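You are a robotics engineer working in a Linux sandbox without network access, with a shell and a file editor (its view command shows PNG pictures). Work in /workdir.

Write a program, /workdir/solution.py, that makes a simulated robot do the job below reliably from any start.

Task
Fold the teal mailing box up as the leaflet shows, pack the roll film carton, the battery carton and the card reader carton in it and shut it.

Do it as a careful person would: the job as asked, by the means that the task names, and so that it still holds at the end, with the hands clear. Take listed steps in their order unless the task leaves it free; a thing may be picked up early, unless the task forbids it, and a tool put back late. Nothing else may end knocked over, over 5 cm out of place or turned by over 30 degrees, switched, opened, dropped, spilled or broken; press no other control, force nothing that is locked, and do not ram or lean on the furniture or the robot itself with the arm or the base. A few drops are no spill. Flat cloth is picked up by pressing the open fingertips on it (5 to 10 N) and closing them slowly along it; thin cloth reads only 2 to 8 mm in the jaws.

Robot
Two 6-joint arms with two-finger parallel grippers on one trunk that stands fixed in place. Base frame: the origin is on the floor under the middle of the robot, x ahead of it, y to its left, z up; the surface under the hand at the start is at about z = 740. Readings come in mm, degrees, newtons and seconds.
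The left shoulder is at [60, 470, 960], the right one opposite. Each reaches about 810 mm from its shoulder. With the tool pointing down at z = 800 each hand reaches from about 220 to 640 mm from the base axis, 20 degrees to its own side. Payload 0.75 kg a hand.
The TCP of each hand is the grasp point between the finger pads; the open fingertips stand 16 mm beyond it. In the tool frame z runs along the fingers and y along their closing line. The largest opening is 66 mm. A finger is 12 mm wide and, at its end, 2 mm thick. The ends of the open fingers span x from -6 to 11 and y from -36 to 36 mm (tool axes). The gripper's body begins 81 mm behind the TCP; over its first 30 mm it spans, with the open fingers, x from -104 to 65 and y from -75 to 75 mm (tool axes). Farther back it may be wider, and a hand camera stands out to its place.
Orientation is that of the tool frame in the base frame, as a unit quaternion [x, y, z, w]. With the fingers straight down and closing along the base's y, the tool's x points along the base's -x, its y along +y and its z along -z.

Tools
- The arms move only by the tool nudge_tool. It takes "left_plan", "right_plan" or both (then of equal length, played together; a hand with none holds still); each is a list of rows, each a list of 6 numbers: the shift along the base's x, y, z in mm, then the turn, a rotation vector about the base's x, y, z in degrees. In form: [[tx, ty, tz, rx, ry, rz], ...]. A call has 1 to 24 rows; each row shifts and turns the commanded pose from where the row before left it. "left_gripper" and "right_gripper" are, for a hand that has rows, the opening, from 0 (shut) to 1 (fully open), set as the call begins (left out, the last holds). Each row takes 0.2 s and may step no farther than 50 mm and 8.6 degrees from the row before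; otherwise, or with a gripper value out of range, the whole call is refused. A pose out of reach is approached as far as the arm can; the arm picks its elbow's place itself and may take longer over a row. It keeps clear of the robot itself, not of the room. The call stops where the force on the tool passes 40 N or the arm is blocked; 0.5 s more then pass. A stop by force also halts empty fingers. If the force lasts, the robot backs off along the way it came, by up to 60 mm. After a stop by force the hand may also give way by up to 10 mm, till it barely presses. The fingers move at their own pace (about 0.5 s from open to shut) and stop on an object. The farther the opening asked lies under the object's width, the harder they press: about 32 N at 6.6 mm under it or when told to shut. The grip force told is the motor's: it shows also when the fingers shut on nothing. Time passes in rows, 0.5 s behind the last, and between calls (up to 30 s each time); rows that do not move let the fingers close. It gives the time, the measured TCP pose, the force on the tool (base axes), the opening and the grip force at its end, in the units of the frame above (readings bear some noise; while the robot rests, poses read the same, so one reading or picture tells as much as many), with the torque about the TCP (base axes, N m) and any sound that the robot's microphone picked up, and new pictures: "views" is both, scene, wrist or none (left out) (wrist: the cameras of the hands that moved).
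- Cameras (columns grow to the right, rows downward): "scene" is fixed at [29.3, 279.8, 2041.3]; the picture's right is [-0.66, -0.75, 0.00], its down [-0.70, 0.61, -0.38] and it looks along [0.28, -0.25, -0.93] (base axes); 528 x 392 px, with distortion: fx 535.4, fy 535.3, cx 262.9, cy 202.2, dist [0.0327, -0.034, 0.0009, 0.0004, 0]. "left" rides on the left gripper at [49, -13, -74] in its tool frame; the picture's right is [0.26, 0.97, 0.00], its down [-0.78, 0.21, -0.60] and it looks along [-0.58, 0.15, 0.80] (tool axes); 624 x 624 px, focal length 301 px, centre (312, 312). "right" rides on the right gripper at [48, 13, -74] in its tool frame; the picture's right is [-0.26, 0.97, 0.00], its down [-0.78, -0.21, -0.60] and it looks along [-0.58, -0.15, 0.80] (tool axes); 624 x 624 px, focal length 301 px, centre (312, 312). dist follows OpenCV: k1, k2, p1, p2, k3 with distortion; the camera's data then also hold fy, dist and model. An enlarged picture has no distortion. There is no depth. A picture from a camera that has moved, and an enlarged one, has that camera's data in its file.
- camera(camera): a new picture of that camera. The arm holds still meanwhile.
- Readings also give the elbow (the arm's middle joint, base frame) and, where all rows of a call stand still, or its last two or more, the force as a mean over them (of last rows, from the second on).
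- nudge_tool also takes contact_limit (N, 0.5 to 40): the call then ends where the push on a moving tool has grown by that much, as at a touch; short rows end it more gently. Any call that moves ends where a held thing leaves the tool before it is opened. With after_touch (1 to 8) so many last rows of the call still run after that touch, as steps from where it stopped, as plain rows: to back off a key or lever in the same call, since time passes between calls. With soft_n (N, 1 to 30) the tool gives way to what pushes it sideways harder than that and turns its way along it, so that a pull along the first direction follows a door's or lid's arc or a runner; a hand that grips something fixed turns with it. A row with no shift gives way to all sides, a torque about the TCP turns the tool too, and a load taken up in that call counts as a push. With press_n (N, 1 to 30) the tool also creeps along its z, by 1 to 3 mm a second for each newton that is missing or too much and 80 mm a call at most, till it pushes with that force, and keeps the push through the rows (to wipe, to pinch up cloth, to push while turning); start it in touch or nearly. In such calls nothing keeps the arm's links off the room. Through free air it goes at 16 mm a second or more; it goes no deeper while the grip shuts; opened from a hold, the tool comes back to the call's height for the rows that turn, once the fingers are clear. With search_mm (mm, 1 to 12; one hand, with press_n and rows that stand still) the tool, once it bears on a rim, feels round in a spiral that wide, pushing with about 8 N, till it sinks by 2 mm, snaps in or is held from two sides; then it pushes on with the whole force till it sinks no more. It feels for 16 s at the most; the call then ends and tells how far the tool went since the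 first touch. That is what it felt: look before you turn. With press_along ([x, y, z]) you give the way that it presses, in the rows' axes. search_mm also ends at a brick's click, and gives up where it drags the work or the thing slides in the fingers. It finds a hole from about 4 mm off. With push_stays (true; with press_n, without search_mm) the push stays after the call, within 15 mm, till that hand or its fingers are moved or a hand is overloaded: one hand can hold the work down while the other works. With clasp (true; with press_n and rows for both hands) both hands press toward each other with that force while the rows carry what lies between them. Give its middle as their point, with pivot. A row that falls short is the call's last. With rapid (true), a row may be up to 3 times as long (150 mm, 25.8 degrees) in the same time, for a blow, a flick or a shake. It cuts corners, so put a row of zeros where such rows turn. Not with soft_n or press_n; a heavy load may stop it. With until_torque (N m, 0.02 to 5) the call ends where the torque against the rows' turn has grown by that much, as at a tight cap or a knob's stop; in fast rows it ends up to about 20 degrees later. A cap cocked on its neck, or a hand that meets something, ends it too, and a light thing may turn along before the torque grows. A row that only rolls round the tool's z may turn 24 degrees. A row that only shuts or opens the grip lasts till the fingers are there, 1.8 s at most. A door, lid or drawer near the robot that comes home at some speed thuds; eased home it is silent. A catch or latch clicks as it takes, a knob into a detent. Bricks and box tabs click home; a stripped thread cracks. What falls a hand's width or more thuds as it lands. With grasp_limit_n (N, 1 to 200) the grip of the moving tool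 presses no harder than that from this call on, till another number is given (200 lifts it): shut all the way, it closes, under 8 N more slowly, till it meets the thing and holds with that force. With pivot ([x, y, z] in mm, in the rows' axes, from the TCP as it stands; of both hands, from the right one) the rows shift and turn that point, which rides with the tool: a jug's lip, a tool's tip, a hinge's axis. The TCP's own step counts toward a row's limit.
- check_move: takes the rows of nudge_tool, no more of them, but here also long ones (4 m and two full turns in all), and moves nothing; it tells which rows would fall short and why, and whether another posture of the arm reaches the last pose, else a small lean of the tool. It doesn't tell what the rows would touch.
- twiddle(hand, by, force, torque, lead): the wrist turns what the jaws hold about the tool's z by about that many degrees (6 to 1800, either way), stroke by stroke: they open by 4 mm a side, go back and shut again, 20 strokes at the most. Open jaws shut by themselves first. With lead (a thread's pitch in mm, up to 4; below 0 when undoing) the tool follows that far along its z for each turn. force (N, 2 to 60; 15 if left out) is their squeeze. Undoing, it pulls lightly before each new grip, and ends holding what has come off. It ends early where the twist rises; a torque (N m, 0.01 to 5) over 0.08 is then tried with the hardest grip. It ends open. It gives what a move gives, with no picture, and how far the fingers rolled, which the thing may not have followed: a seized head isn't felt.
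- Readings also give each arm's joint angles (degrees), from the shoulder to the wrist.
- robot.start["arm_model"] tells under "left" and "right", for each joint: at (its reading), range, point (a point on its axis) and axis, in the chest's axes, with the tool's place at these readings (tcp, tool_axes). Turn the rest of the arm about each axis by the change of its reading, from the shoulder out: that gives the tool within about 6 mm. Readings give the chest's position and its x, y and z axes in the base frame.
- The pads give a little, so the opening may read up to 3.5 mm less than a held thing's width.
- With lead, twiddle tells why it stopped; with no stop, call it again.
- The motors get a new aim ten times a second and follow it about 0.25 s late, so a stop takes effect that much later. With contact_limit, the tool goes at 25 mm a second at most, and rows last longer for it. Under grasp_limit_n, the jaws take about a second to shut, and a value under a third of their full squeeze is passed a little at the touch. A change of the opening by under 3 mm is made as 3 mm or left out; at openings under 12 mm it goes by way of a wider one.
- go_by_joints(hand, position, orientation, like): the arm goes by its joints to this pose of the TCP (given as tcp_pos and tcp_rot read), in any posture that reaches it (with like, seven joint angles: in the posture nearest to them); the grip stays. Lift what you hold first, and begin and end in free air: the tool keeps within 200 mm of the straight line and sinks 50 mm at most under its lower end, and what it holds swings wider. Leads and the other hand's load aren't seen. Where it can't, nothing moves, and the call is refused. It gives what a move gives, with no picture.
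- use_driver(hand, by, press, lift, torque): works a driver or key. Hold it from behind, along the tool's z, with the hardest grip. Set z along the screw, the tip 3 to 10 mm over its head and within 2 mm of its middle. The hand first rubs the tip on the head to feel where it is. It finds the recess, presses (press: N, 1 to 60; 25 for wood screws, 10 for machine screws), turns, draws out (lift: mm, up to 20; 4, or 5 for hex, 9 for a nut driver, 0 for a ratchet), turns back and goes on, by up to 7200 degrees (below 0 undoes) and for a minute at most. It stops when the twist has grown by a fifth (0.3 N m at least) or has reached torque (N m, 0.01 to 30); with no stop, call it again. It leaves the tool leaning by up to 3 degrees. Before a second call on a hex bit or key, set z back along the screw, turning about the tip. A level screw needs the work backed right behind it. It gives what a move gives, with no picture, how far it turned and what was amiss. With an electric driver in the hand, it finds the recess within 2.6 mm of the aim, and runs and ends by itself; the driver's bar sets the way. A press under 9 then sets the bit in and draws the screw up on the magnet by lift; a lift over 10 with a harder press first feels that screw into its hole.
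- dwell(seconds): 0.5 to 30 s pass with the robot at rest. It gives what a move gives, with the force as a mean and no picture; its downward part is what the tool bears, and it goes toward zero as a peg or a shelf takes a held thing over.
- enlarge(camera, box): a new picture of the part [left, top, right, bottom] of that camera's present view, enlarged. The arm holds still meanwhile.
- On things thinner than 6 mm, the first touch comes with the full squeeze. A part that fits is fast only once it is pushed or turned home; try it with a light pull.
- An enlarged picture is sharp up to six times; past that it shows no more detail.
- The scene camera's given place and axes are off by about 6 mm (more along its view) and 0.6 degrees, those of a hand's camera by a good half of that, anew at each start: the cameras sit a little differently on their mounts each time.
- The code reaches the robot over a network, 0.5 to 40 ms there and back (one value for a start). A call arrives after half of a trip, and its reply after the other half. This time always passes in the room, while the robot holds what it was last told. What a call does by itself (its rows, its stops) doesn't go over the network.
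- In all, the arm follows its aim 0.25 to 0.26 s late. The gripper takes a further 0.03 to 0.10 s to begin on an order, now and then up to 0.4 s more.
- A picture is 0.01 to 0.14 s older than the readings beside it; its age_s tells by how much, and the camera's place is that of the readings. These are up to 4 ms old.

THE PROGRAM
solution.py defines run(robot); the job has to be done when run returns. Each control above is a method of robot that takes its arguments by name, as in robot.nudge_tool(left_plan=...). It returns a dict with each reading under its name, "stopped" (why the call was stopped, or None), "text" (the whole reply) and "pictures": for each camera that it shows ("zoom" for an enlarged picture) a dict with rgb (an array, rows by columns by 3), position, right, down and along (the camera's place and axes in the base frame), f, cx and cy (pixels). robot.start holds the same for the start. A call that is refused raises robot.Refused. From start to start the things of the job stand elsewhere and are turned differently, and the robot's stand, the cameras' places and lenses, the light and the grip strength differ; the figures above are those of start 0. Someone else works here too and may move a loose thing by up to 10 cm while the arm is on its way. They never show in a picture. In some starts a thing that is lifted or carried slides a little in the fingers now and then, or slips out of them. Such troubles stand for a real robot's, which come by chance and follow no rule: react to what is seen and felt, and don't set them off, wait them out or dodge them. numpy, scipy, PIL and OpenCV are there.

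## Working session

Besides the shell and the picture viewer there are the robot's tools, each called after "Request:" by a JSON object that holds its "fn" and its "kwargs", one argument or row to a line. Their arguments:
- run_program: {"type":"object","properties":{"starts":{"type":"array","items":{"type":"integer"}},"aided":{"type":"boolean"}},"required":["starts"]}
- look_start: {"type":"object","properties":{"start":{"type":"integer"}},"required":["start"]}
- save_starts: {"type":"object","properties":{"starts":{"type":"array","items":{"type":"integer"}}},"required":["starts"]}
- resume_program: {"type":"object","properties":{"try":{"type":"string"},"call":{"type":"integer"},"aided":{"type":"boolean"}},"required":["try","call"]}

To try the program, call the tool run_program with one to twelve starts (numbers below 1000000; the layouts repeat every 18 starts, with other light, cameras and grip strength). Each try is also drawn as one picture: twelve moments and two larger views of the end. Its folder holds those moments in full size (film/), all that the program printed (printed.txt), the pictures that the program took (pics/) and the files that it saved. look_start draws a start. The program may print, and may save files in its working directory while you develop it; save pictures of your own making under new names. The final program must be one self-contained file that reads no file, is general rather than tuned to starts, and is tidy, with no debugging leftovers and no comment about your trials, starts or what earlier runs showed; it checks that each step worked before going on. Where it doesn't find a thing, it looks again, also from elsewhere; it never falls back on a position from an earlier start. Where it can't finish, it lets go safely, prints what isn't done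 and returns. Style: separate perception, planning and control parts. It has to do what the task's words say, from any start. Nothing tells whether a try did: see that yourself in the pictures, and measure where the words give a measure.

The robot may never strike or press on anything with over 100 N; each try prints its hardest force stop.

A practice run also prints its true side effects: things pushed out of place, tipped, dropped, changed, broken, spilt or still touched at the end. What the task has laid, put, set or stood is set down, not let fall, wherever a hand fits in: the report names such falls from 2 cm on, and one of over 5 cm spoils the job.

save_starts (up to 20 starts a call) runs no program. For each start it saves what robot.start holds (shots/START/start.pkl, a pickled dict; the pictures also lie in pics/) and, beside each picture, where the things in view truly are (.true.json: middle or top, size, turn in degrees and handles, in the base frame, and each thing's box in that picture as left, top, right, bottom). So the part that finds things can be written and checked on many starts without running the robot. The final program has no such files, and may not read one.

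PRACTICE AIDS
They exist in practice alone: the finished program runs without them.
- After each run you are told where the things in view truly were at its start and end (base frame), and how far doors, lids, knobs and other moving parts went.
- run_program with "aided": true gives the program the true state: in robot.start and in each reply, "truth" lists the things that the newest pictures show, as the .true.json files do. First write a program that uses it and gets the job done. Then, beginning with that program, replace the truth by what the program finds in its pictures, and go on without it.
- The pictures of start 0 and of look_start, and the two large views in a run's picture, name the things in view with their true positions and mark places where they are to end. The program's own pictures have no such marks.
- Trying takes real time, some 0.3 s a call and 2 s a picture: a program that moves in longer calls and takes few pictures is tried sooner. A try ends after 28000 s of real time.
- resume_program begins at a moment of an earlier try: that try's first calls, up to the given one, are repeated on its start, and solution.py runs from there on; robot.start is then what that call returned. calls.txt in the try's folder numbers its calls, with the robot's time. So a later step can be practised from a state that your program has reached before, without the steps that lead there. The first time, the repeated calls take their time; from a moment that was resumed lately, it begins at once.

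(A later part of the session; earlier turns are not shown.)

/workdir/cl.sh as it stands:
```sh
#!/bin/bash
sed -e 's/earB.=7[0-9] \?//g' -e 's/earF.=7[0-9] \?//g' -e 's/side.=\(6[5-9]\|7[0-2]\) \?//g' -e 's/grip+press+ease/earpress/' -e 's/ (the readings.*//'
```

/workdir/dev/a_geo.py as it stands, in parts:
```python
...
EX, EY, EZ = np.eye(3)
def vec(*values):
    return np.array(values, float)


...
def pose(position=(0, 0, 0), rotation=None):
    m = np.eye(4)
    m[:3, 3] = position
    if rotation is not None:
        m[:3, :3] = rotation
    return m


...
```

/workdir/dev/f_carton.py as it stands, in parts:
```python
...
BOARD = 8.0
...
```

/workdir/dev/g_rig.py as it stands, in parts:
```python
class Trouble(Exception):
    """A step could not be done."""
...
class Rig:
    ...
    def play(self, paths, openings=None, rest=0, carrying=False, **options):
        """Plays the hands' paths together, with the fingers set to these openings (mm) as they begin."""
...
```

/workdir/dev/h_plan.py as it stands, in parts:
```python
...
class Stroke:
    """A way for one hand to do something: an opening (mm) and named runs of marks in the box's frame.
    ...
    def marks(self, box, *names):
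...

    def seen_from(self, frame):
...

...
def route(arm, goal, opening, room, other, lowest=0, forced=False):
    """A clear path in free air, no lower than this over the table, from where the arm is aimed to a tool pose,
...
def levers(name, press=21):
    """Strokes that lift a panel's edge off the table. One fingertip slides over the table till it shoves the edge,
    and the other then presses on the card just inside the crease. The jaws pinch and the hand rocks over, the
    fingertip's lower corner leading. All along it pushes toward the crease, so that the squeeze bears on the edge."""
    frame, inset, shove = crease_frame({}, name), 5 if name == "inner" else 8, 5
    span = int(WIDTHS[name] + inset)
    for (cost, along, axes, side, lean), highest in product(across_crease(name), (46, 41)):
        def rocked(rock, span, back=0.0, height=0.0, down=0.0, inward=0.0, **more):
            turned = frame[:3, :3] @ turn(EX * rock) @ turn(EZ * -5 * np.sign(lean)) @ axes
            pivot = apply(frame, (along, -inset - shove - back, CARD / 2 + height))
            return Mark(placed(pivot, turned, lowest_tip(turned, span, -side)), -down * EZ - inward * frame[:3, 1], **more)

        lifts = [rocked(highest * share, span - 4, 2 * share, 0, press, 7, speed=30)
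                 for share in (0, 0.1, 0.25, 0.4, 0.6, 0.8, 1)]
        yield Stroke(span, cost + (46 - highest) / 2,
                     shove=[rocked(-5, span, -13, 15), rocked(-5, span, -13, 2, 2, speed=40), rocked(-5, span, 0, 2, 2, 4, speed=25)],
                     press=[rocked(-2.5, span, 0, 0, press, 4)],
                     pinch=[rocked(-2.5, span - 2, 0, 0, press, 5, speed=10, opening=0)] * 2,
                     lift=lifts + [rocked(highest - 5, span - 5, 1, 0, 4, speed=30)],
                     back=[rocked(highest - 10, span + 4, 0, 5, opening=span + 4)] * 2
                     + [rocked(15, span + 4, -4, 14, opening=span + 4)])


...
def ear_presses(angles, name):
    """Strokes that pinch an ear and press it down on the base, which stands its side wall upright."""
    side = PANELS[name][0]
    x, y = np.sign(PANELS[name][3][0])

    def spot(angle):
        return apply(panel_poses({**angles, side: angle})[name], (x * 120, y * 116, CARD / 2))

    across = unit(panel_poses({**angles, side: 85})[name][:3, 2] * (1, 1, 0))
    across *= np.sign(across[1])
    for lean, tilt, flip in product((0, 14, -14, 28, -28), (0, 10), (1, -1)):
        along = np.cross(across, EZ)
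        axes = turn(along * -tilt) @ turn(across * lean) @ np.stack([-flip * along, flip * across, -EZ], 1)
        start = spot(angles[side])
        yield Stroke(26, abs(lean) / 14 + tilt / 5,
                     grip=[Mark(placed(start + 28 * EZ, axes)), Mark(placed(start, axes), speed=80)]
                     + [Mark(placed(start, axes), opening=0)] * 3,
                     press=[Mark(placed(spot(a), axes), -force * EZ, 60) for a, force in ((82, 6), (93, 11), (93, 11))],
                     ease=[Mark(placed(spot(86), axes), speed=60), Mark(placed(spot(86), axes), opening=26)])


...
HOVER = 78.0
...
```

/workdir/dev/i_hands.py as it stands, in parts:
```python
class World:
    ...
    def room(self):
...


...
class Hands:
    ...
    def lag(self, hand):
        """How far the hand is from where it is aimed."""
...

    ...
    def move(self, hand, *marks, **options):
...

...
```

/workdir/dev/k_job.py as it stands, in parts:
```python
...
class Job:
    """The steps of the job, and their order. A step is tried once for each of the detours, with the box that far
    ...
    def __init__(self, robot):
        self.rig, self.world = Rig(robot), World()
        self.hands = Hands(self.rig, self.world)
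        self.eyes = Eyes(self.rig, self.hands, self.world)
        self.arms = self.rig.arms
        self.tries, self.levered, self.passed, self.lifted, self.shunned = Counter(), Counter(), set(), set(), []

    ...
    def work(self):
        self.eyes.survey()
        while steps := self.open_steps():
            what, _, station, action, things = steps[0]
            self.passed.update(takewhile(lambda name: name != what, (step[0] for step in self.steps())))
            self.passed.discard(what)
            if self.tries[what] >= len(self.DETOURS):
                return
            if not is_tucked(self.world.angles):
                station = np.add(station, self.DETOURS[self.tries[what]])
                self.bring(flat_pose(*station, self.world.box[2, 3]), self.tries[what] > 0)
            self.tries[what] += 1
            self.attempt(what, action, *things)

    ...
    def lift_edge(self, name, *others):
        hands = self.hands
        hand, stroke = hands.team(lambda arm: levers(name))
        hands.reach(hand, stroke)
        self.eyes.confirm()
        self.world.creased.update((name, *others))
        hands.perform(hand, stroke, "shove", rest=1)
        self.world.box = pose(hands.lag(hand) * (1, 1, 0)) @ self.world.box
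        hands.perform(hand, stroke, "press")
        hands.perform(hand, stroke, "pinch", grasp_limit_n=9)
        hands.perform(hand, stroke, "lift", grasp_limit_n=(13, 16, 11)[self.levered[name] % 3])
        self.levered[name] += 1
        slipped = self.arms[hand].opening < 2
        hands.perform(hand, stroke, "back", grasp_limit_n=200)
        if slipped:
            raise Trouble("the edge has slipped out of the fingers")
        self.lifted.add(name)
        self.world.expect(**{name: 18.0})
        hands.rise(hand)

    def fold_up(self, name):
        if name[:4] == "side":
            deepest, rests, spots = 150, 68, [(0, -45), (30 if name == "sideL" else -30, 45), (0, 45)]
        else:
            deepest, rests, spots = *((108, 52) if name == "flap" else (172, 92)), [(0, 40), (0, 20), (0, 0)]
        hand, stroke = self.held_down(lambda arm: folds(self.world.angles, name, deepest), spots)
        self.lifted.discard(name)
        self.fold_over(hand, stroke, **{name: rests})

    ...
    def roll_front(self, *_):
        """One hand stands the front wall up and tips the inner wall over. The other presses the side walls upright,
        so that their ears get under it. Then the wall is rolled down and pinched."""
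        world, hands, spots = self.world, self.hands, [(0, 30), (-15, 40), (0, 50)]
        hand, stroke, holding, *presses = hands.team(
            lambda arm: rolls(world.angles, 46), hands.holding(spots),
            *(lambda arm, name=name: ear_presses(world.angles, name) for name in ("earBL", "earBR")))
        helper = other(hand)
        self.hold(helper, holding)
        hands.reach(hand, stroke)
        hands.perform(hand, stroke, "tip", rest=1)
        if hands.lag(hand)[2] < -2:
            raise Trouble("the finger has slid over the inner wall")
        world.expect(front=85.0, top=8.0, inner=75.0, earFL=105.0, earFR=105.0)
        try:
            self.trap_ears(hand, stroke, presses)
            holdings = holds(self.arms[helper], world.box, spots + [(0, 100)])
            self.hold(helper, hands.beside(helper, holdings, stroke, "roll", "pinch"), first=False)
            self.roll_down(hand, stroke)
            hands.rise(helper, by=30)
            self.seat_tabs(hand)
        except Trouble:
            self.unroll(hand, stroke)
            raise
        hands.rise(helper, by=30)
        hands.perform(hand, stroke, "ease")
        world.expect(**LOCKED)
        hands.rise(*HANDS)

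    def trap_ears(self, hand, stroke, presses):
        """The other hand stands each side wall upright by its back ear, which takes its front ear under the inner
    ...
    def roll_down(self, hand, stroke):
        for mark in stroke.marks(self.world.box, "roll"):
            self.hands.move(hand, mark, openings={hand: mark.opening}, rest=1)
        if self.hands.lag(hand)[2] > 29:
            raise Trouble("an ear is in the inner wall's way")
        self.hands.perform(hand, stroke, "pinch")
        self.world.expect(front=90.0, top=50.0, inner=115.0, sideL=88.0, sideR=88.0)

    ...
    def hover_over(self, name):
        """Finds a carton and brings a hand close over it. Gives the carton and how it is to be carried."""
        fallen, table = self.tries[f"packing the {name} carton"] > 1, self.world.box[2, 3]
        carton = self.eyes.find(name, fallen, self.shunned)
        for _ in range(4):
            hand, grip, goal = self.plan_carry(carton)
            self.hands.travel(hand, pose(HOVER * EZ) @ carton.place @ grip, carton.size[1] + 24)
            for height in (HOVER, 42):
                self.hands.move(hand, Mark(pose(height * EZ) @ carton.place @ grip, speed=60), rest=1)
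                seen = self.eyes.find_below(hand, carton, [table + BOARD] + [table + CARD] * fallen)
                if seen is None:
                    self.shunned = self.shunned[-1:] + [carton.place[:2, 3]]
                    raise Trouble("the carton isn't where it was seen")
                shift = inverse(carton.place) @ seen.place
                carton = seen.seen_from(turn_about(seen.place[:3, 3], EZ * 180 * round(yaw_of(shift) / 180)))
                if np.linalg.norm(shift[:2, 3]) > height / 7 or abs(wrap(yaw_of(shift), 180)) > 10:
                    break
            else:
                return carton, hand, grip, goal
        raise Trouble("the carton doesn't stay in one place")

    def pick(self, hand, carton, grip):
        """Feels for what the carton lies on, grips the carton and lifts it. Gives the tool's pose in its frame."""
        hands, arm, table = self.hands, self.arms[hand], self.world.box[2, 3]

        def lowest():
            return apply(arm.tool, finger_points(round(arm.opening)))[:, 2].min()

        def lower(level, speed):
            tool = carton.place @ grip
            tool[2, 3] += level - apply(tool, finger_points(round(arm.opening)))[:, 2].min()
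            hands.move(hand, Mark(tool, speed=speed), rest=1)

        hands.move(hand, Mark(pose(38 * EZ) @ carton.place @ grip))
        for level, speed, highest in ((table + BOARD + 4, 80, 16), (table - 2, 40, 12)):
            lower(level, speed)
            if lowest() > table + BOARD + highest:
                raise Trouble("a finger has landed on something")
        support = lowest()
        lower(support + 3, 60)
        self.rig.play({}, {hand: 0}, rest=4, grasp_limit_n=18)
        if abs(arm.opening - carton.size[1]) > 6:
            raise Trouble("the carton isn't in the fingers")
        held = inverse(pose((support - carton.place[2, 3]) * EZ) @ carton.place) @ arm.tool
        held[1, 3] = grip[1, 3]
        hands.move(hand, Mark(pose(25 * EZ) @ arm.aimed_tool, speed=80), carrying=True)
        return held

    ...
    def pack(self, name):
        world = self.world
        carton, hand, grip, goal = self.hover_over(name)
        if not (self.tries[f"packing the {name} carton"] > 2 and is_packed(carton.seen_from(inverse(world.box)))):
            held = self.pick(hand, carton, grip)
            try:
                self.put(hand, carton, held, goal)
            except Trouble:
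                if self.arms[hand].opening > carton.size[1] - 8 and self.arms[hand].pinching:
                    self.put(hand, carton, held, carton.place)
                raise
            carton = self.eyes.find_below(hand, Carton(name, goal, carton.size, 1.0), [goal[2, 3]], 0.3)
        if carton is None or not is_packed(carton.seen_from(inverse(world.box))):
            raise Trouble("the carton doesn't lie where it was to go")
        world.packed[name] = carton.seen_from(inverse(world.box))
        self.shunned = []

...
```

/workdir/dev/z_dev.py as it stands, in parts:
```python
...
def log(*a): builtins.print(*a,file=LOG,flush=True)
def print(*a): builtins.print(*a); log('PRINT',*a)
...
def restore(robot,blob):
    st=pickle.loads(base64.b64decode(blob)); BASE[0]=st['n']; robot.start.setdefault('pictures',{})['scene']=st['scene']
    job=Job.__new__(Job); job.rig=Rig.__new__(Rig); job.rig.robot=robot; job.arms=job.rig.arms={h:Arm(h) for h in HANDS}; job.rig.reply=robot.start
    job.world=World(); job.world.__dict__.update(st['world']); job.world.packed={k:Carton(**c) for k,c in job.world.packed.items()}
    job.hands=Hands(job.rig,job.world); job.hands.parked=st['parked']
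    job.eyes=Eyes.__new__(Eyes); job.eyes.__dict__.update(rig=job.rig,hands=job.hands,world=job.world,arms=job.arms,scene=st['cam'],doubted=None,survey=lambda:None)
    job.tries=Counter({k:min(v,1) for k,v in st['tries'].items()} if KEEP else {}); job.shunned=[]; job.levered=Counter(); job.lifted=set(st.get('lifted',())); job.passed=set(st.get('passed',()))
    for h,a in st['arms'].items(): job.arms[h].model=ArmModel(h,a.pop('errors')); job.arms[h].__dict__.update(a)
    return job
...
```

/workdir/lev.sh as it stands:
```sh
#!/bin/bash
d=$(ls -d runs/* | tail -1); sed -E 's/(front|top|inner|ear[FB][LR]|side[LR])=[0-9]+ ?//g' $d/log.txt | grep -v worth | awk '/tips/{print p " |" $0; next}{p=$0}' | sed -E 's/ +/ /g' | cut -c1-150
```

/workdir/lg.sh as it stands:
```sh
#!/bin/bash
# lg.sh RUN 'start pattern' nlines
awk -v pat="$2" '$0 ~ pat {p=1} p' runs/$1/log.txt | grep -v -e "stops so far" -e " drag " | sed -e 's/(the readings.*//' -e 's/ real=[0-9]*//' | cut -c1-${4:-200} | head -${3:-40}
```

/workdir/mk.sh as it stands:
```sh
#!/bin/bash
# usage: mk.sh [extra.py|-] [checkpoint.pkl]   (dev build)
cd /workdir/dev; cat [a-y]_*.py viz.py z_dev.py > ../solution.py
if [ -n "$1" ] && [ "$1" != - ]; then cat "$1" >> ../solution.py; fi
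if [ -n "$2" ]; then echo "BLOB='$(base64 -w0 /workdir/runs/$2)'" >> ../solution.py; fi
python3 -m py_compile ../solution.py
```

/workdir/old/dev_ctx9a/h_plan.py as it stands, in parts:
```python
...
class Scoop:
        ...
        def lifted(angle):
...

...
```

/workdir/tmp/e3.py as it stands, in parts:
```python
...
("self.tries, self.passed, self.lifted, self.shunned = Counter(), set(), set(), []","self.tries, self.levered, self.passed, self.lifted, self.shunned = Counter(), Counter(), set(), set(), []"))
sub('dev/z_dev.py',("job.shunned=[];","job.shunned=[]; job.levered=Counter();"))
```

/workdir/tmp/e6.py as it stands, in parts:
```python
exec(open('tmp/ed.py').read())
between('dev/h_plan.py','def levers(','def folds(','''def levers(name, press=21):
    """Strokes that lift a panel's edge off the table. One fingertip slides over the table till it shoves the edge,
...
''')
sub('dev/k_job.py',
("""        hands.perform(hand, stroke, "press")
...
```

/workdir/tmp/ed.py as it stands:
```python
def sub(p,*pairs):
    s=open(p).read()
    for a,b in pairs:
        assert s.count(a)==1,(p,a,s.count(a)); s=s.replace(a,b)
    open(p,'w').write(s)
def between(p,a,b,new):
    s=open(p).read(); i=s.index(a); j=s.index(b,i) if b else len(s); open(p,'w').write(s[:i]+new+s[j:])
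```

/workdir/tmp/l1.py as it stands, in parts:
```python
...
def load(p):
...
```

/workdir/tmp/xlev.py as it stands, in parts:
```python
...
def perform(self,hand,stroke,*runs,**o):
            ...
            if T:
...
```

```bash
cd /workdir && cat > tmp/levs.py <<'E'
import sys,re,glob,pickle,os
for run in sorted(sum((glob.glob('/workdir/runs/'+g) for g in sys.argv[1:]),[])):
    C=pickle.load(open(run+'/log.pkl','rb')); L=open(run+'/log.txt').read().split('\n'); out=[]
    for i,l in enumerate(L):
        m=re.match(r'== #(\d+).* lifting the (.*) (\d)',l)
        if m: name=m[2].replace(' wall','').replace('right ','R').replace('left ','L').replace('lid ','')+m[3]
        m=re.match(r'  #(\d+) lift ([LR])\[.* o([\d.]+) ',l)
        if m and ' pinch ' in L[i-1]:
            n=int(m[1]); h={'L':'left','R':'right'}[m[2]]; p=C[n-2][2]; 
            out.append(f"{name}{m[2]} p{p[h+'_opening']:.0f}/{p[h+'_gripper_force']:.0f}->{float(m[3]):.0f}"+('!!' if float(m[3])<2 else ''))
    print(os.path.basename(run),' | '.join(out))
E
python3 tmp/levs.py '070*'; grep -A6 -E 'lifting the (right side wall|right wing) [12]' runs/070_start26/log.txt | ./cl.sh | cut -c1-130
```

```text
070_start20 Rside1L p60/8->20 | Lside1L p60/7->36 | inner1L p56/9->40 | Rwing1L p52/8->22 | Lwing1L p47/8->23 | flap1L p51/9->35
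070_start23 Rside1L p61/9->20 | Lside1L p60/6->19 | inner1L p57/9->39 | Rwing1L p53/8->21 | Lwing1L p52/6->17 | flap1L p51/7->24
070_start24 Rside1L p60/9->10 | Lside1L p61/8->28 | inner1L p56/8->42 | Rwing1L p52/7->12 | Lwing1L p51/10->31 | flap1L p50/9->25
070_start25 Rside1L p60/9->22 | Lside1L p61/7->22 | inner1L p56/9->54 | Rwing1L p52/8->21 | Lwing1L p53/10->28 | flap1L p51/8->36 | flap2L p44/4->2
070_start26 Rside1L p60/8->0!! | Rside2L p60/9->38 | Lside1L p60/7->23 | inner1L p55/8->0!! | inner2L p56/9->36 | Rwing1L p53/8->0!! | Rwing2L p53/9->31 | Lwing1L p51/8->0!! | Lwing2L p51/8->31 | flap1L p52/9->0!! | flap2L p51/8->32
070_start27 Rside1L p59/8->24 | Lside1L p60/7->16 | inner1L p56/7->54 | Rwing1L p51/7->22 | Lwing1L p52/7->12 | flap1L p52/6->18
070_start29 Rside1L p61/8->0!! | Rside2L p60/8->36 | Lside1L p61/7->38 | inner1L p57/9->38 | Rwing1L p52/8->8 | Lwing1L p53/9->30 | flap1L p52/8->25
070_start31 Rside1L p60/8->1!! | Rside2L p60/7->38 | Lside1L p60/7->38 | Rwing1L p52/7->23 | Lwing1L p53/7->29 | flap1L p52/7->36
070_start32 Rside1L p60/8->24 | Lside1L p60/7->41 | inner1L p56/9->45 | Rwing1L p52/10->24 | Lwing1L p48/6->38 | flap1L p51/6->37
070_start33 Rside1L p60/9->16 | Lside1L p60/9->19 | inner1L p56/8->31 | Rwing1L p52/8->22 | Lwing1L p52/8->32 | flap1L p52/9->13 | flap2L p43/4->2
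== #45 t=121 real=184 lifting the right side wall 1
  worth 16.0
  #48 shove L[105 -1 4] e[1 -1 1] F[12 -9 -2] o61.2 T 318 154 3 
  #49 press L[104 -1 2] e[0 -0 0] F[9 -5 26] o60.5 T 318 154 3 
  #50 pinch L[104 -1 2] e[1 -0 0] F[13 -7 26] o60.2 T 318 154 3 
  #51 lift L[92 1 17] e[-2 1 -4] F[-1 -2 -6] o0.0 T 316 155 3 sideR=14
  #52 back L[108 -0 26] e[-1 -0 0] F[-6 8 3] o65.5 T 313 155 3 sideR=14
--
== #68 t=171 real=254 lifting the right side wall 2
  worth 16.0
  #71 shove L[104 -2 4] e[-0 -1 2] F[10 -9 -2] o61.6 T 312 156 5 sideR=14
  #72 press L[105 -0 2] e[1 -0 0] F[8 -2 28] o60.5 T 311 156 5 sideR=14
  #73 pinch L[104 -1 2] e[1 -0 0] F[10 -5 28] o60.2 T 311 156 5 sideR=14
  #74 lift L[93 -1 25] e[-1 -0 4] F[-3 2 4] o38.5 T 302 155 5 sideR=62
  #75 back L[109 0 26] e[-0 0 1] F[-6 8 2] o65.5 T 298 155 5 sideR=29
--
== #361 t=836 real=1178 lifting the right wing 1
  worth 14.4
  #364 shove L[96 209 5] e[-0 -0 1] F[10 -7 -3] o53.9 T 340 51 10 sideL=89 earFR=90 sideR=89
  #365 press L[96 209 3] e[0 -0 0] F[8 -5 23] o53.2 T 340 51 10 sideL=89 earFR=90 sideR=89
  #366 pinch L[96 209 3] e[1 -1 -0] F[9 -4 23] o52.8 T 340 51 10 sideL=89 earFR=90 sideR=89
  #367 lift L[87 212 19] e[1 2 -1] F[-1 1 -7] o0.0 T 338 51 11 sideL=89 earFR=90 wingR=14 sideR=89
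  #368 back L[102 210 27] e[1 1 2] F[-5 8 2] o57.4 T 336 50 11 sideL=89 earFR=90 wingR=14 sideR=89
--
== #371 t=858 real=1205 lifting the right wing 2
  worth 14.6
  #374 shove L[95 206 4] e[-1 -0 1] F[9 -6 -4] o53.5 T 336 50 12 sideL=89 earFR=90 wingR=14 sideR=89
  #375 press L[96 207 2] e[-0 0 -0] F[8 -6 24] o53.2 T 335 50 12 sideL=89 earFR=90 wingR=14 sideR=89
  #376 pinch L[95 206 2] e[1 -0 0] F[12 -7 22] o52.8 T 335 50 12 sideL=89 earFR=90 wingR=15 sideR=89
  #377 lift L[87 207 23] e[0 -0 5] F[-1 -1 0] o30.8 T 327 49 12 inner=93 sideL=89 earFR=90 wingR=64 sideR=89
  #378 back L[102 207 26] e[1 -0 2] F[-6 7 3] o56.3 T 325 48 11 sideL=89 earFR=90 wingR=30 sideR=89
```

```bash
cd /workdir && for s in 25 33; do ./lg.sh 070_start$s 'lifting the lid flap 1' 24 200 | ./cl.sh | sed -E 's/(front|top|inner|ear[FB][LR]|side[LR])=[0-9]+ ?//g' | cut -c1-130; echo; done; grep -E '^==' runs/070_start31/log.txt | sed -E 's/ t=.* real=[0-9]+//' | cut -c1-50 | sed -n '12,26p'
```

```text
== #372 t=851 lifting the lid flap 1
  worth 16.0
  #375 shove L[2 270 3] e[2 -1 0] F[-6 4 3] o51.6 T 333 42 0 wingL=91 wingR=91 
  #376 press L[1 271 2] e[0 -0 0] F[-7 7 20] o51.6 T 333 42 0 wingL=91 wingR=91 
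  #377 pinch L[0 271 2] e[0 1 -0] F[-7 8 21] o51.3 T 333 42 0 wingL=91 wingR=91 
  #378 lift L[4 260 21] e[3 -1 2] F[4 -4 1] o35.7 T 333 31 -1 wingL=91 flap=44 wingR=91 
  #379 back L[4 275 26] e[4 -1 1] F[6 -6 -5] o55.5 T 333 30 -1 wingL=91 flap=20 wingR=91 
  #382 fit 0.88 as 0.01 box [331.1  24.9] -1.4 flap=17 wingL=91 wingR=92 | T 333 30 -1 wingL=91 flap=20
== #382 t=869 sliding the box 0 (array([330.,  43.]), 0)
  worth 9.0
  worth 16.0
  #385 grip R[-1 -68 41] e[-1 0 3] F[2 1 3] o35.7 T 333 30 -1 
  #386 grip R[-1 -68 40] e[-1 0 1] F[-1 -2 5] o8.7 T 333 31 -1 
  #387 slide R[-0 -50 41] e[-0 -0 3] F[-6 -11 2] o8.7 T 333 49 1 
  #388 ease R[-0 -50 77] e[-1 -0 1] F[1 0 -5] o35.7 T 333 49 1 
  #390 fit 0.89 as 0.01 box [330.9  43.2] 0.1 flap=17 wingL=90 wingR=92 | T 333 49 1 wingL=91 flap=20 wingR=91
== #390 t=887 folding the lid flap 1
  worth 10.9
  #394 press R[-2 24 5] e[-3 -1 -0] F[4 6 18] o0.0 T 333 49 1 
  #395 press_harder R[-2 24 4] e[-2 -1 -0] F[7 9 25] o0.0 T 333 49 1 
  #397 fold L[2 218 41] e[2 1 -1] F[-6 7 3] o63.9 T 333 48 1 back=8 lid=10 flap=55 wingR=91 
  #398 ease L[3 260 25] e[3 -1 1] F[2 -1 4] o63.6 T 332 48 1 back=2 flap=30 
  #401 fit 0.89 as 0.01 box [331.   43.1] -0.1 flap=27 wingL=90 wingR=92 | T 333 48 1 wingL=91 flap=28 wingR=91
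== #401 t=911 lifting the lid flap 2

== #470 t=1051 lifting the lid flap 1
  worth 16.0
  #473 shove L[0 272 4] e[-0 1 1] F[-5 9 8] o52.2 T 336 39 -1 wingL=91 wingR=91 
  #474 press L[1 271 3] e[0 -0 1] F[-7 7 23] o51.8 T 336 39 -1 wingL=91 wingR=91 
  #475 pinch L[1 270 3] e[0 0 1] F[-5 10 24] o51.5 T 336 39 -1 wingL=91 wingR=91 
  #476 lift L[-1 260 18] e[-1 -1 -0] F[6 -7 -5] o13.3 T 336 33 0 wingL=91 flap=16 wingR=91 
  #477 back L[2 274 27] e[1 -1 3] F[7 -6 -4] o56.2 T 337 29 -1 wingL=91 flap=16 wingR=91 
  #480 fit 0.90 as 0.01 box [332.4  31.3] -0.3 flap=15 wingL=90 wingR=92 | T 337 29 -1 wingL=91 flap=16 wingR=91
== #480 t=1068 folding the lid flap 1
  worth 10.3
  #484 press R[1 44 5] e[-1 -1 0] F[2 2 22] o0.0 T 337 29 -1 
  #485 press_harder R[1 44 5] e[-1 -1 0] F[3 3 25] o0.0 T 337 28 -1 
  #487 fold L[-1 218 40] e[-2 1 -2] F[-5 7 3] o64.4 T 337 28 -1 back=7 wingL=91 lid=10 flap=56 wingR=91 
  #488 ease L[1 260 24] e[1 -1 0] F[1 -1 4] o64.1 T 337 28 -1 back=2 wingL=91 flap=30 wingR=91 
  #491 fit 0.89 as 0.00 box [332.4  31. ] -0.4 flap=26 wingL=90 wingR=92 | T 337 28 -1 wingL=91 flap=29 wingR=91
== #491 t=1093 sliding the box 0 (array([330.,  43.]), 0)
  worth 9.0
  worth 16.0
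  #494 grip R[0 -70 40] e[0 -2 2] F[1 1 3] o36.0 T 337 28 -1 
  #495 grip R[-0 -70 37] e[-0 -2 -1] F[-0 -2 6] o8.6 T 336 28 -1 
  #496 slide R[-2 -58 40] e[0 -2 1] F[-6 -12 1] o8.6 T 334 40 0 
  #497 ease R[-0 -56 74] e[2 -0 -2] F[2 -0 -5] o35.6 T 334 40 0 
  #499 fit 0.91 as 0.01 box [329.7  42.8] 0.1 flap=26 wingL=90 wingR=92 | T 334 40 0 wingL=91 flap=29 wingR=91
== #499 t=1110 lifting the lid flap 2

== #164 sliding the box 0 (array([315., 172.]), 0)
== #177 folding the right front ear 1
== #190 folding the right back ear 1
== #202 lifting the inner wall 1
== #217 sliding the box 0 (array([320., 110.]), -1
== #227 creasing the inner wall 1
== #240 raising the front wall 1
== #254 locking the inner wall 1
== #310 sliding the box 0 (array([335.,  50.]), 10
== #318 lifting the right wing 1
== #330 folding the right wing 1
== #342 sliding the box 0 (array([345.,  60.]), -2
== #350 lifting the left wing 1
== #360 sliding the box 0 (array([345.,  60.]), -2
== #368 folding the left wing 1
```

```bash
cd /workdir && for s in 23 29 33 32; do grep -B3 -A1 -E '!! stopped.*force|out of reach' runs/070_start$s/log.txt | ./cl.sh | sed -E 's/ T [0-9]+ [0-9]+ / T /; s/stopped in//; s/the force on the tool passed its limit//' | cut -c1-135; echo; done
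```

```text
  #211 press L[-4 1 5] e[-3 1 0] F[1 -0 18] o0.0 T -8 inner=46 
  #212 press_harder L[-4 1 5] e[-3 1 -0] F[1 -3 23] o0.0 T -8 inner=46 
  #214 grip+lift+ease R[-27 -152 22] e[-2 -3 1] F[-2 -7 4] o36.1 T -8 inner=46 
  #215 !!  row 1 (left hand):  at 40 N
  #215 grip+lift+ease R[-27 -145 25] e[-2 4 4] F[0 5 1] o2.0 T -7 inner=59 top=2

  #214 press L[-1 34 4] e[-3 3 0] F[0 -1 16] o0.0 T -8 sideL=64 earFR=68 
  #215 press_harder L[-1 34 4] e[-2 3 -0] F[2 0 25] o0.0 T -8 sideL=64 earFR=68 
  #217 press R[-2 -184 9] e[-0 4 4] F[-6 -26 6] o0.0 T -8 inner=15 sideL=64 earFR=68 
  #218 !!  row 8 (right hand):  at 40 N
  #218 fold R[0 -173 28] e[1 -40 -13] F[3 4 1] o0.0 T -8 inner=35 sideL=64 earFR=68 top=4

  #108 fit 0.98 as 0.03 box [435.6 129.7] 46.8  | T 46 
== #108 t=249 real=384 sliding the box 0 (array([308., 155.]), 7)
  #113 drag L[37 118 4] e[-2 3 1] F[1 2 23] o0.0 R[-34 -34 5] e[-0 1 -0] F[16 3 12] o0.0 T 46 
  #114 !! right hand out of reach, approached as far as the arm can: row 17 (row 17: the arm would meet the robot's body; short by 11.0
  #114 drag L[36 174 5] e[1 -0 2] F[4 -9 6] o0.0 R[-111 95 7] e[6 -10 1] F[-4 -6 10] o0.0 T 23 
--
  worth 3.3
  #512 press R[-35 4 5] e[0 -1 1] F[5 10 20] o0.0 T 0 front=90 inner=99 earFL=90 sideL=89 earFR=90 sideR=89 top=80
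  #513 press_harder R[-35 4 5] e[0 -1 0] F[-1 -1 24] o0.0 T 0 front=90 inner=99 earFL=90 sideL=89 earFR=90 sideR=89 top=80
  #515 !!  row 13 (right hand):  at 40 N
  #515 fold L[60 29 15] e[-16 7 -4] F[6 -5 -2] o0.0 T -3 front=90 inner=99 earFL=90 sideL=89 earBR=146 earFR=90 wingR=91 sideR=88 top=8

  #401 roll_front R[56 -40 58] e[9 17 40] F[-6 -14 23] o42.9 T -4 front=94 inner=74 earFL=108 sideL=77 earBR=59 earFR=114 sideR=75 top=
  #402 lean_on L[-2 98 4] e[-2 -2 1] F[-6 5 10] o0.0 T -4 front=94 inner=75 earFL=108 sideL=77 earBR=59 earFR=114 sideR=76 top=10
  #403 press_harder L[-2 98 4] e[-3 -2 1] F[-5 6 30] o0.0 T -4 front=94 inner=76 earFL=108 sideL=77 earBR=59 earFR=114 sideR=76 top=10
  #404 !!  row 2 (left hand):  at 46 N
  #404 back R[56 -45 60] e[10 56 -42] F[-6 -16 2] o64.0 T -4 front=93 inner=72 earFL=101 sideL=76 earBR=59 earFR=104 sideR=75 top=7
--
  #553 ease L[-43 81 38] e[-1 1 0] F[8 -6 -6] o25.7 T -3 front=90 inner=69 earFL=91 sideL=77 earBR=59 earFR=107 top=8
  #556 grip+press L[64 93 59] e[6 1 12] F[-2 5 21] o26.4 T -5 front=91 inner=71 earFL=92 earBR=50 earFR=104 sideR=73 top=8
  #557 grip+press L[62 93 53] e[4 1 6] F[0 1 14] o0.0 T -11 front=90 inner=73 earFL=91 earBR=59 earFR=90 sideR=92 top=8
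  #558 !!  row 3 (left hand):  at 44 N
  #558 grip+press L[61 91 53] e[18 -0 20] F[-6 3 3] o0.7 T -11 front=89 inner=74 earFL=89 earBR=62 earFR=90 sideR=92 top=8
```

```bash
cd /workdir && for r in runs/070_* runs/057_*; do echo -n "$(basename $r) "; grep -E ' roll_front R\[| level R' $r/log.txt | sed -E 's/.*(level|roll_front) R\[[^]]*\] e\[[^ ]+ [^ ]+ ([^]]+)\].*/\1 \2/; s/roll_front //; s/level/|/' | tr '\n' ' '; echo; done
```

```text
070_start20 | 3 1 8 16 20 
070_start23 | 4 1 9 11 16 
070_start24 | 3 2 11 17 23 
070_start25 | 4 4 13 20 22 
070_start26 | 3 3 11 19 23 
070_start27 | 4 5 13 21 25 
070_start29 | 3 1 10 18 22 
070_start31 | 4 2 10 17 23 
070_start32 | 8 12 23 34 42 | 10 11 22 30 39 | 10 11 22 32 40 | 7 7 18 28 36 | 3 3 11 18 22 
070_start33 | 3 1 9 14 19 
057_start18 | 3 -0 8 16 22 
057_start19 | 4 1 10 15 19 
057_start21 | 3 1 10 18 24 
057_start22 | 4 1 9 17 20 
057_start28 | 3 1 9 16 21 
057_start30 | 2 1 9 17 20 
057_start34 | 3 0 8 17 22 
057_start35 | 1 -0 7 15 20 
```

```bash
cd /workdir && python3 - <<'E'
exec(open('tmp/ed.py').read())
sub('dev/h_plan.py',
('''lift=lifts + [rocked(highest - 5, span - 5, 1, 0, 4, speed=30)],''','''lift=lifts, ease=[rocked(highest - 5, span - 5, 1, 0, 4, speed=30)],'''),
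('''        yield Stroke(26, abs(lean) / 14 + tilt / 5,''','''        yield Stroke(38, abs(lean) / 14 + tilt / 5,'''))
sub('dev/k_job.py',
('''        self.tries, self.levered, self.passed, self.lifted, self.shunned = Counter(), Counter(), set(), set(), []''',
'''        self.tries, self.passed, self.lifted, self.shunned, self.repeat = Counter(), set(), set(), [], 0'''),
('''            self.tries[what] += 1
''','''            self.repeat = self.tries[what]
            self.tries[what] += 1
'''),
('''        hands.perform(hand, stroke, "lift", grasp_limit_n=(13, 16, 11)[self.levered[name] % 3])
        self.levered[name] += 1
        slipped = self.arms[hand].opening < 2
''','''        hands.perform(hand, stroke, "lift", grasp_limit_n=(15, 18, 12)[self.repeat % 3])
        slipped = self.arms[hand].opening < 10
        hands.perform(hand, stroke, "ease")
'''),
('''        self.lifted.discard(name)
        self.fold_over''','''        if self.repeat:
            self.lifted.discard(name)
        self.fold_over'''),
('''            raise Trouble("the finger has slid over the inner wall")
''','''            raise Trouble("the finger has slid over the inner wall")
        eased = stroke.seen_from(pose(-np.clip(22 - 2 * hands.lag(hand)[2], 0, 10) * EY))
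        hands.move(hand, eased.marks(world.box, "tip")[-1], rest=1)
'''),
('''self.trap_ears(hand, stroke, presses)''','''self.trap_ears(hand, eased, presses)'''),
('''        so that their ears get under it. Then the wall is rolled down and pinched."""''',
'''        so that their ears get under it. Then the wall is rolled down and pinched. The lower the finger sinks in the
        tipping, the farther the front wall leans in, and the farther the finger has to step back."""'''),
('''        for mark in stroke.marks(self.world.box, "roll"):
            self.hands.move(hand, mark, openings={hand: mark.opening}, rest=1)
        if self.hands.lag(hand)[2] > 29:
            raise Trouble("an ear is in the inner wall's way")
''','''        for mark, most in zip(stroke.marks(self.world.box, "roll"), (10, 17, 26, 30)):
            self.hands.move(hand, mark, openings={hand: mark.opening}, rest=1)
            if self.hands.lag(hand)[2] > most:
                raise Trouble("an ear is in the inner wall's way")
'''),
('''self.tries[f"packing the {name} carton"] > 1, self.world''','''self.repeat > 0, self.world'''),
('''self.tries[f"packing the {name} carton"] > 2 and''','''self.repeat > 1 and'''),
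('''        for level, speed, highest in ((table + BOARD + 4, 80, 16), (table - 2, 40, 12)):
            lower(level, speed)
            if lowest() > table + BOARD + highest:
                raise Trouble("a finger has landed on something")
        support = lowest()
''','''        lower(table + BOARD + 6, 80)
        for level in table + BOARD + vec(1, -4, -9, -13):
            before = lowest()
            lower(level, 40)
            if lowest() > before - 2:
                break
        support = lowest()
        if support > table + BOARD + 12:
            raise Trouble("a finger has landed on something")
'''))
sub('dev/z_dev.py',('job.levered=Counter()','job.repeat=0'))
E
grep -n "unroll" -A12 dev/k_job.py | sed -n '16,40p'; ./mk.sh - && cat dry.py | head -40
```

```text
263-        """Lets the inner wall spring open again. The other hand stays if it holds the card down."""
264-        hands, helper = self.hands, other(hand)
265-        if hands.height(helper) > 12:
266-            hands.let_go(helper)
267-        else:
268-            hands.lean_on(helper, -19 * EZ)
269-            hands.press_harder(helper)
270-        hands.perform(hand, stroke, *["undo"] * (hands.height(hand) < 45), "back", grasp_limit_n=200)
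271-        self.world.expect(front=53.0, top=6.0, inner=54.0, sideL=71.0, sideR=71.0, earFL=76.0, earFR=76.0)
272-
273-    def seat_tabs(self, hand):
274-        """With the double wall lightly pinched by one hand, both press it down till its tabs are in their slots."""
# dry run of the whole job with a perfect robot and no pictures: python3 dry.py LAYOUT...
import os,sys,json,glob; os.environ['DRY']='1'
os.makedirs('/workdir/tmp/dry'+sys.argv[1],exist_ok=True); os.chdir('/workdir/tmp/dry'+sys.argv[1])
src=open('/workdir/solution.py').read()
for s in sys.argv[1:]:
    exec(src)
    st=pickle.load(open(f'/workdir/shots/{s}/start.pkl','rb'))
    TT={t['name']:t for t in json.load(open(glob.glob(f'/workdir/shots/{s}/pics/*scene.true.json')[0]))['things']}
    class R:
        start=st
        class Refused(Exception): pass
    N=[0]; T=[0]
    def _call(self,name,**kw):
        for h,a in self.arms.items():
            a.readings=a.wanted if a.wanted is not None else a.readings
            if h+'_gripper' in kw: a.opening=kw[h+'_gripper']*66 or W[0]
        N[0]+=1; T[0]+=0.5+0.2*len(kw.get('left_plan') or kw.get('right_plan') or []); self.reply=dict(stopped=None,text='',pictures={},t=T[0]); return self.reply
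    W=[50]
    def survey(self):
        for h in HANDS: self.rig.jump(h,self.hands.parked[h])
        t=TT['teal mailing box']; self.world.box=flat_pose(*t['centre'][:2],t['yaw'],740); self.world.far=max(490,self.world.corners()[:,0].max()-30)
    def find(self,n,*a):
        t=TT[n+' carton']; W[0]=CARTONS[n][1]; return Carton(n,flat_pose(*t['centre'][:2],t['yaw'],748),CARTONS[n],1)
    def look(self,*a): W[0]=50; self.hands.withdraw()
    Eyes.survey=survey; Eyes.look=look; Eyes.confirm=lambda s:None; Eyes.find=find; Eyes.find_below=lambda s,h,c,*a:c; Eyes.find_in_hand=lambda s,h,c,g:g
    exec(os.environ.get('PRE',''))
    run(R()); builtins.print(s,'calls',N[0],'sim s',round(T[0]),'real',round(time.time()-T0),' '.join(l.split()[1] if l.startswith('  worth') else '|'+l.split()[-2][:5] for l in open('log.txt') if l.startswith(('  worth','=='))))
```

```bash
cd /workdir && python3 - <<'E'
exec(open('tmp/ed.py').read())
between('dev/k_job.py','        lower(table + BOARD + 6, 80)','        if support > table + BOARD + 12:','''        support = np.inf
        for level, speed in ((6, 80), (1, 40), (-4, 40), (-9, 40), (-13, 40)):
            lower(table + BOARD + level, speed)
            support, before = lowest(), support
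            if support > min(before - 2, table + BOARD + 17):
                break
''')
E
grep -n "def pick" -A34 dev/k_job.py | sed -n '12,26p'; echo 'STOP=lambda job,what: what in("folding the right wing",)' > tmp/xstop.py; ./mk.sh /workdir/tmp/xstop.py 070_start32/ck/202.pkl
```

```text
333-
334-        hands.move(hand, Mark(pose(38 * EZ) @ carton.place @ grip))
335-        support = np.inf
336-        for level, speed in ((6, 80), (1, 40), (-4, 40), (-9, 40), (-13, 40)):
337-            lower(table + BOARD + level, speed)
338-            support, before = lowest(), support
339-            if support > min(before - 2, table + BOARD + 17):
340-                break
341-        if support > table + BOARD + 12:
342-            raise Trouble("a finger has landed on something")
343-        lower(support + 3, 60)
344-        self.rig.play({}, {hand: 0}, rest=4, grasp_limit_n=18)
345-        if abs(arm.opening - carton.size[1]) > 6:
346-            raise Trouble("the carton isn't in the fingers")
347-        held = inverse(pose((support - carton.place[2, 3]) * EZ) @ carton.place) @ arm.tool
```

Request:
{"fn": "resume_program", "kwargs": {
  "try": "070_start32",
  "call": 202,
  "aided": true
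}}

```text
start 32: the program ran to its end; ended at 637 s after 74 calls; force stops 0; side effects: none; picture: runs/072_start32/film.png
truly, at the start (base frame, mm): teal mailing box middle [398.0, 127.0, 741.0], turned 25.0 degrees; roll film carton middle [542.0, -146.0, 762.0], turned 103.0 degrees; teal mailing box inside top [397.0, 129.0, 743.0], turned 25.0 degrees; battery carton middle [457.0, -157.0, 759.0], turned 94.0 degrees; card reader carton middle [374.0, -175.0, 758.0], turned 102.0 degrees; teal mailing box back wall middle [356.0, 216.0, 741.0], turned to -0.0 degrees (shut 90.0, open 0.0); teal mailing box right side middle [500.0, 175.0, 741.0], turned to -0.0 degrees (shut 90.0, open 0.0); teal mailing box front wall middle [439.0, 38.0, 741.0], turned to -0.0 degrees (shut 90.0, open 0.0); teal mailing box left side middle [295.0, 80.0, 741.0], turned to -0.0 degrees (shut 90.0, open 0.0); teal mailing box right back ear middle [459.0, 263.0, 741.0], turned to 0.0 degrees (shut 90.0, open 0.0); teal mailing box left back ear middle [254.0, 168.0, 741.0], turned to 0.0 degrees (shut 90.0, open 0.0); teal mailing box wall top middle [452.0, 11.0, 741.0], turned to -0.0 degrees (shut 90.0, open 0.0); teal mailing box right front ear middle [541.0, 86.0, 741.0], turned to -0.0 degrees (shut 90.0, open 0.0); teal mailing box left front ear middle [336.0, -9.0, 741.0], turned to -0.0 degrees (shut 90.0, open 0.0); teal mailing box lid middle [317.0, 301.0, 741.0], turned to -0.0 degrees (shut 90.0, open 0.0); teal mailing box inner wall middle [464.0, -16.0, 741.0], turned to -0.0 degrees (shut 90.0, open 0.0)
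truly, at the end (base frame, mm): teal mailing box middle [335.0, 50.0, 742.0], turned 13.0 degrees; roll film carton middle [542.0, -146.0, 762.0], turned 103.0 degrees; teal mailing box inside top [335.0, 52.0, 743.0], turned 13.0 degrees; battery carton middle [457.0, -157.0, 759.0], turned 94.0 degrees; card reader carton middle [374.0, -175.0, 758.0], turned 102.0 degrees; teal mailing box lid flap middle [274.0, 323.0, 742.0], turned to 0.6 degrees (shut 90.0, open 0.0); blue plug middle [549.0, 660.0, 746.0], turned -90.0 degrees; yellow plug middle [539.0, -351.0, 747.0], turned -90.0 degrees; teal mailing box right lid wing middle [392.0, 262.0, 747.0], turned to 15.7 degrees (shut 90.0, open 0.0); teal mailing box lid middle [294.0, 237.0, 742.0], turned to 0.0 degrees (shut 90.0, open 0.0); green plug middle [547.0, -314.0, 746.0], turned -90.0 degrees; white plug middle [550.0, -280.0, 745.0], turned -90.0 degrees; teal mailing box left lid wing middle [193.0, 217.0, 742.0], turned to 0.5 degrees (shut 90.0, open 0.0); mail order work board middle [458.0, -160.0, 744.0], turned 99.0 degrees
truly, parts that move: teal mailing box back wall turns from 90 (shut) to 0 (open) degrees: -0 at the start, -1.3 to 0.2 on the way, -0 at the end; teal mailing box right side turns from 90 (shut) to 0 (open) degrees: -0 at the start, -0 to 92 on the way, 89.3 at the end; teal mailing box front wall turns from 90 (shut) to 0 (open) degrees: -0 at the start, -0 to 95.1 on the way, 89.5 at the end; teal mailing box left side turns from 90 (shut) to 0 (open) degrees: -0 at the start, -0 to 92 on the way, 89.3 at the end; teal mailing box right back ear turns from 90 (shut) to 0 (open) degrees: 0 at the start, 0 to 77.9 on the way, 75.5 at the end; teal mailing box left back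 ear turns from 90 (shut) to 0 (open) degrees: 0 at the start, 0 to 76.8 on the way, 76.1 at the end; teal mailing box wall top turns from 90 (shut) to 0 (open) degrees: -0 at the start, -0 to 91.4 on the way, 88.7 at the end; teal mailing box right front ear turns from 90 (shut) to 0 (open) degrees: -0 at the start, -0 to 113.7 on the way, 89.6 at the end
```

```bash
cd /workdir && cat runs/$(ls runs | tail -1)/log.txt | ./cl.sh | sed -E 's/earB[LR]=[0-9]+ ?//g' | grep -vE 'worth|press_harder|lean_on' | cut -c1-140
```

```text
== #202 t=0 real=0 locking the inner wall 1
  #205 press L[-1 28 4] e[-1 -2 1] F[-2 3 25] o0.0 T 327 114 -9 front=26 inner=48 sideL=64 
  #208 tip R[48 -128 59] e[2 4 2] F[-6 -12 1] o23.8 T 327 114 -9 front=42 inner=57 sideL=64 top=3
  #209 tip R[48 -107 71] e[2 3 0] F[-5 -14 1] o43.6 T 327 114 -9 front=62 inner=64 sideL=64 top=4
  #210 tip R[48 -67 62] e[2 5 7] F[6 15 4] o64.7 T 327 114 -9 front=95 inner=66 earFL=115 earFR=114 top=5
  #211 roll_front R[48 -77 65] e[2 4 9] F[6 14 4] o64.7 T 327 114 -9 front=86 inner=70 earFL=103 earFR=101 top=5
  #214 grip+press L[-57 78 50] e[0 -2 -0] F[2 -1 4] o38.0 T 327 114 -9 front=86 inner=72 earFL=102 earFR=101 top=5
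  #215 grip+press L[-58 78 49] e[-0 -2 -2] F[-2 3 5] o2.3 T 326 113 -8 front=86 inner=72 earFL=102 earFR=101 top=5
  #216 grip+press L[-39 80 30] e[-1 -0 -2] F[-6 3 13] o2.0 T 326 113 -8 front=85 inner=72 earFL=90 sideL=92 earFR=100 top=5
  #217 square R[50 -68 61] e[3 -0 4] F[-5 -19 11] o63.7 T 328 115 -7 front=91 inner=69 earFL=90 sideL=92 earFR=111 top=9
  #218 freeze R[50 -68 61] e[0 0 -0] F[-3 -8 4] o64.0 T 328 115 -7 front=91 inner=69 earFL=90 sideL=92 earFR=111 top=9
  #219 ease L[-40 80 34] e[2 0 -4] F[8 -6 -4] o1.7 T 327 117 -7/1 front=90 inner=71 earFL=90 sideL=91 earFR=111 top=8
  #220 ease L[-41 81 35] e[2 1 -3] F[8 -6 -6] o25.7 T 328 117 -7 front=90 inner=71 earFL=90 sideL=79 earFR=108 top=7
  #223 grip+press L[56 79 50] e[1 -0 0] F[2 -1 3] o38.0 T 328 117 -7 front=90 inner=72 earFL=90 earFR=108 top=7
  #224 grip+press L[57 79 49] e[2 0 -0] F[0 2 4] o2.3 T 327 116 -8 front=91 inner=72 earFL=92 earFR=109 top=7
  #225 grip+press L[41 79 33] e[3 -0 0] F[6 -2 21] o2.0 T 327 115 -8 front=90 inner=72 earFL=91 earFR=90 sideR=92 top=6
  #226 level R[50 -66 53] e[4 1 2] F[1 -2 14] o64.4 T 327 115 -8 front=90 inner=86 earFL=91 earFR=90 sideR=92 top=6
  #227 freeze R[50 -66 53] e[-0 -0 0] F[-6 -13 3] o64.4 T 327 115 -8 front=90 inner=86 earFL=91 earFR=90 sideR=92 top=7
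  #228 ease L[39 80 34] e[-3 1 -4] F[1 1 -7] o1.7 T 326 115 -7 front=90 inner=86 earFL=91 earFR=90 sideR=91 top=7
  #229 ease L[40 80 36] e[-3 0 -2] F[-1 1 -7] o25.7 T 326 115 -7 front=90 inner=85 earFL=91 earFR=91 sideR=78 top=7
  #232 press L[1 99 4] e[1 -1 1] F[-4 2 26] o0.0 T 326 116 -7 front=90 inner=83 earFL=91 earFR=91 sideR=78 top=7
  #234 roll_front R[50 -57 51] e[4 -1 2] F[-6 -16 9] o64.0 T 326 116 -7 front=91 inner=86 earFL=92 earFR=92 sideR=78 top=8
  #235 roll_front R[51 -52 46] e[5 3 10] F[-6 -17 16] o64.0 T 326 116 -7 front=91 inner=91 earFL=91 earFR=91 sideR=79 top=8
  #236 roll_front R[51 -49 43] e[5 7 18] F[-6 -15 17] o54.5 T 326 116 -7 front=91 inner=96 earFL=91 earFR=91 sideR=80 top=9
  #237 roll_front R[52 -49 41] e[5 8 23] F[-5 -14 19] o46.2 T 326 116 -7 front=90 inner=102 earFL=90 earFR=90 sideR=80 top=9
  #238 pinch R[51 -51 40] e[5 11 22] F[-4 -12 14] o40.6 T 326 116 -7 front=90 inner=107 earFL=90 earFR=90 sideR=81 top=10
  #239 pinch R[50 -55 39] e[3 12 19] F[-3 -8 9] o33.7 T 325 115 -7 front=90 inner=112 earFL=90 earFR=90 sideR=83 top=14
  #244 press L[-69 -67 60] e[-3 1 0] F[-5 8 20] o0.0 T 325 115 -8/1 front=90 inner=119 earFL=90 sideL=88 earFR=90 sideR=88 top=61
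  #247 !! heard: click, click
  #253 ease R[47 -65 15] e[1 3 -1] F[9 18 -4] o40.3 T 325 116 -7 front=90 inner=89 earFL=90 sideL=89 earFR=90 sideR=89 top=90
  #254 ease R[47 -64 72] e[1 1 -2] F[-1 -2 -6] o50.2 T 325 116 -7 front=90 inner=89 earFL=90 sideL=89 earFR=90 sideR=89 top=90
  #257 fit 0.90 as 0.02 box [323.5 113.7] -6.8 front=87 top=87 inner=93 sideL=89 earFL=90 sideR=90 earFR=90 | T 325 116 -7 
== #257 t=595 real=150 sliding the box 0 (array([335.,  50.]), 10)
  #260 grip R[-1 -69 36] e[-1 -1 -2] F[1 3 3] o36.0 T 325 116 -7 front=90 inner=89 earFL=90 sideL=89 earFR=90 sideR=89 top=90
  #261 grip R[-2 -70 33] e[-2 -2 -6] F[-1 -4 4] o9.2 T 324 115 -7/1 front=90 inner=90 earFL=90 sideL=89 earFR=90 sideR=89 top=90
  #262 slide R[40 -126 36] e[1 1 -3] F[4 10 -5] o9.2 T 339 55 9/3 front=90 inner=90 earFL=90 sideL=89 earFR=90 sideR=89 top=90
  #263 ease R[41 -127 75] e[2 0 -1] F[-1 -2 -6] o36.0 T 339 56 9 front=90 inner=90 earFL=90 sideL=89 earFR=90 sideR=89 top=89
  #265 fit 0.82 as 0.02 box [337.6  53.3] 9.5 front=87 top=87 inner=93 sideL=89 earFL=90 sideR=90 earFR=90 | T 339 56 9 
== #265 t=615 real=174 lifting the right wing 1
  #268 shove L[96 208 5] e[0 -2 1] F[12 -6 0] o53.5 T 338 54 10 inner=90 sideL=89 earFR=90 sideR=89
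  #269 press L[96 209 3] e[0 -0 0] F[9 -4 31] o53.1 T 337 54 10 inner=90 sideL=89 earFR=90 sideR=89
  #270 pinch L[96 210 3] e[1 0 0] F[11 -4 32] o52.5 T 337 54 10 inner=90 sideL=89 earFR=90 sideR=89
  #271 lift L[85 208 21] e[1 -2 -0] F[9 -2 23] o40.6 T 332 52 10 inner=90 sideL=89 earFR=90 wingR=47 sideR=89
  #272 ease L[84 208 18] e[-1 -2 -2] F[-1 2 -2] o10.6 T 332 52 10 inner=90 sideL=89 earFR=90 wingR=20 sideR=89
  #273 back L[99 209 23] e[-1 0 -3] F[-5 7 4] o56.8 T 335 50 13 inner=90 sideL=89 earFR=90 wingR=16 sideR=89
  #276 fit 0.85 as 0.02 box [334.   47.8] 12.7 front=87 top=87 inner=93 sideL=89 earFL=90 sideR=90 wingR=17 earFR=90 | T 335 50 13 wingR=16
== #276 t=637 real=208 folding the right wing 1
end real s 208 t 636.8 {'locking the inner wall': 1, 'lifting the right wing': 1, 'folding the right wing': 1}
```

```bash
cd /workdir && cp -r dev old/dev_ctx14b && cat > tmp/xdrop.py <<'E'

SHARE={'roll film':0.5,'battery':0.72,'card reader':1.0}
_put=Job.put
def put(self,hand,carton,held,place):
    if carton.name in SHARE:
        arm=self.arms[hand]; path=route(arm,pose(HOVER*EZ)@place@held,round(arm.opening),self.world.room(),None,lowest=95)
        self.rig.play({hand:path[:max(1,round(len(path)*SHARE.pop(carton.name)))]},carrying=True)
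        self.rig.play({},{hand:66},rest=3); self.rig.play({},{hand:0},rest=3)
        raise Trouble('test drop')
    _put(self,hand,carton,held,place)
Job.put=put
STOP=lambda job,what: what=="shutting the lid"
E
./mk.sh /workdir/tmp/xdrop.py 070_start31/ck/463.pkl
```

```text
(no output)
```

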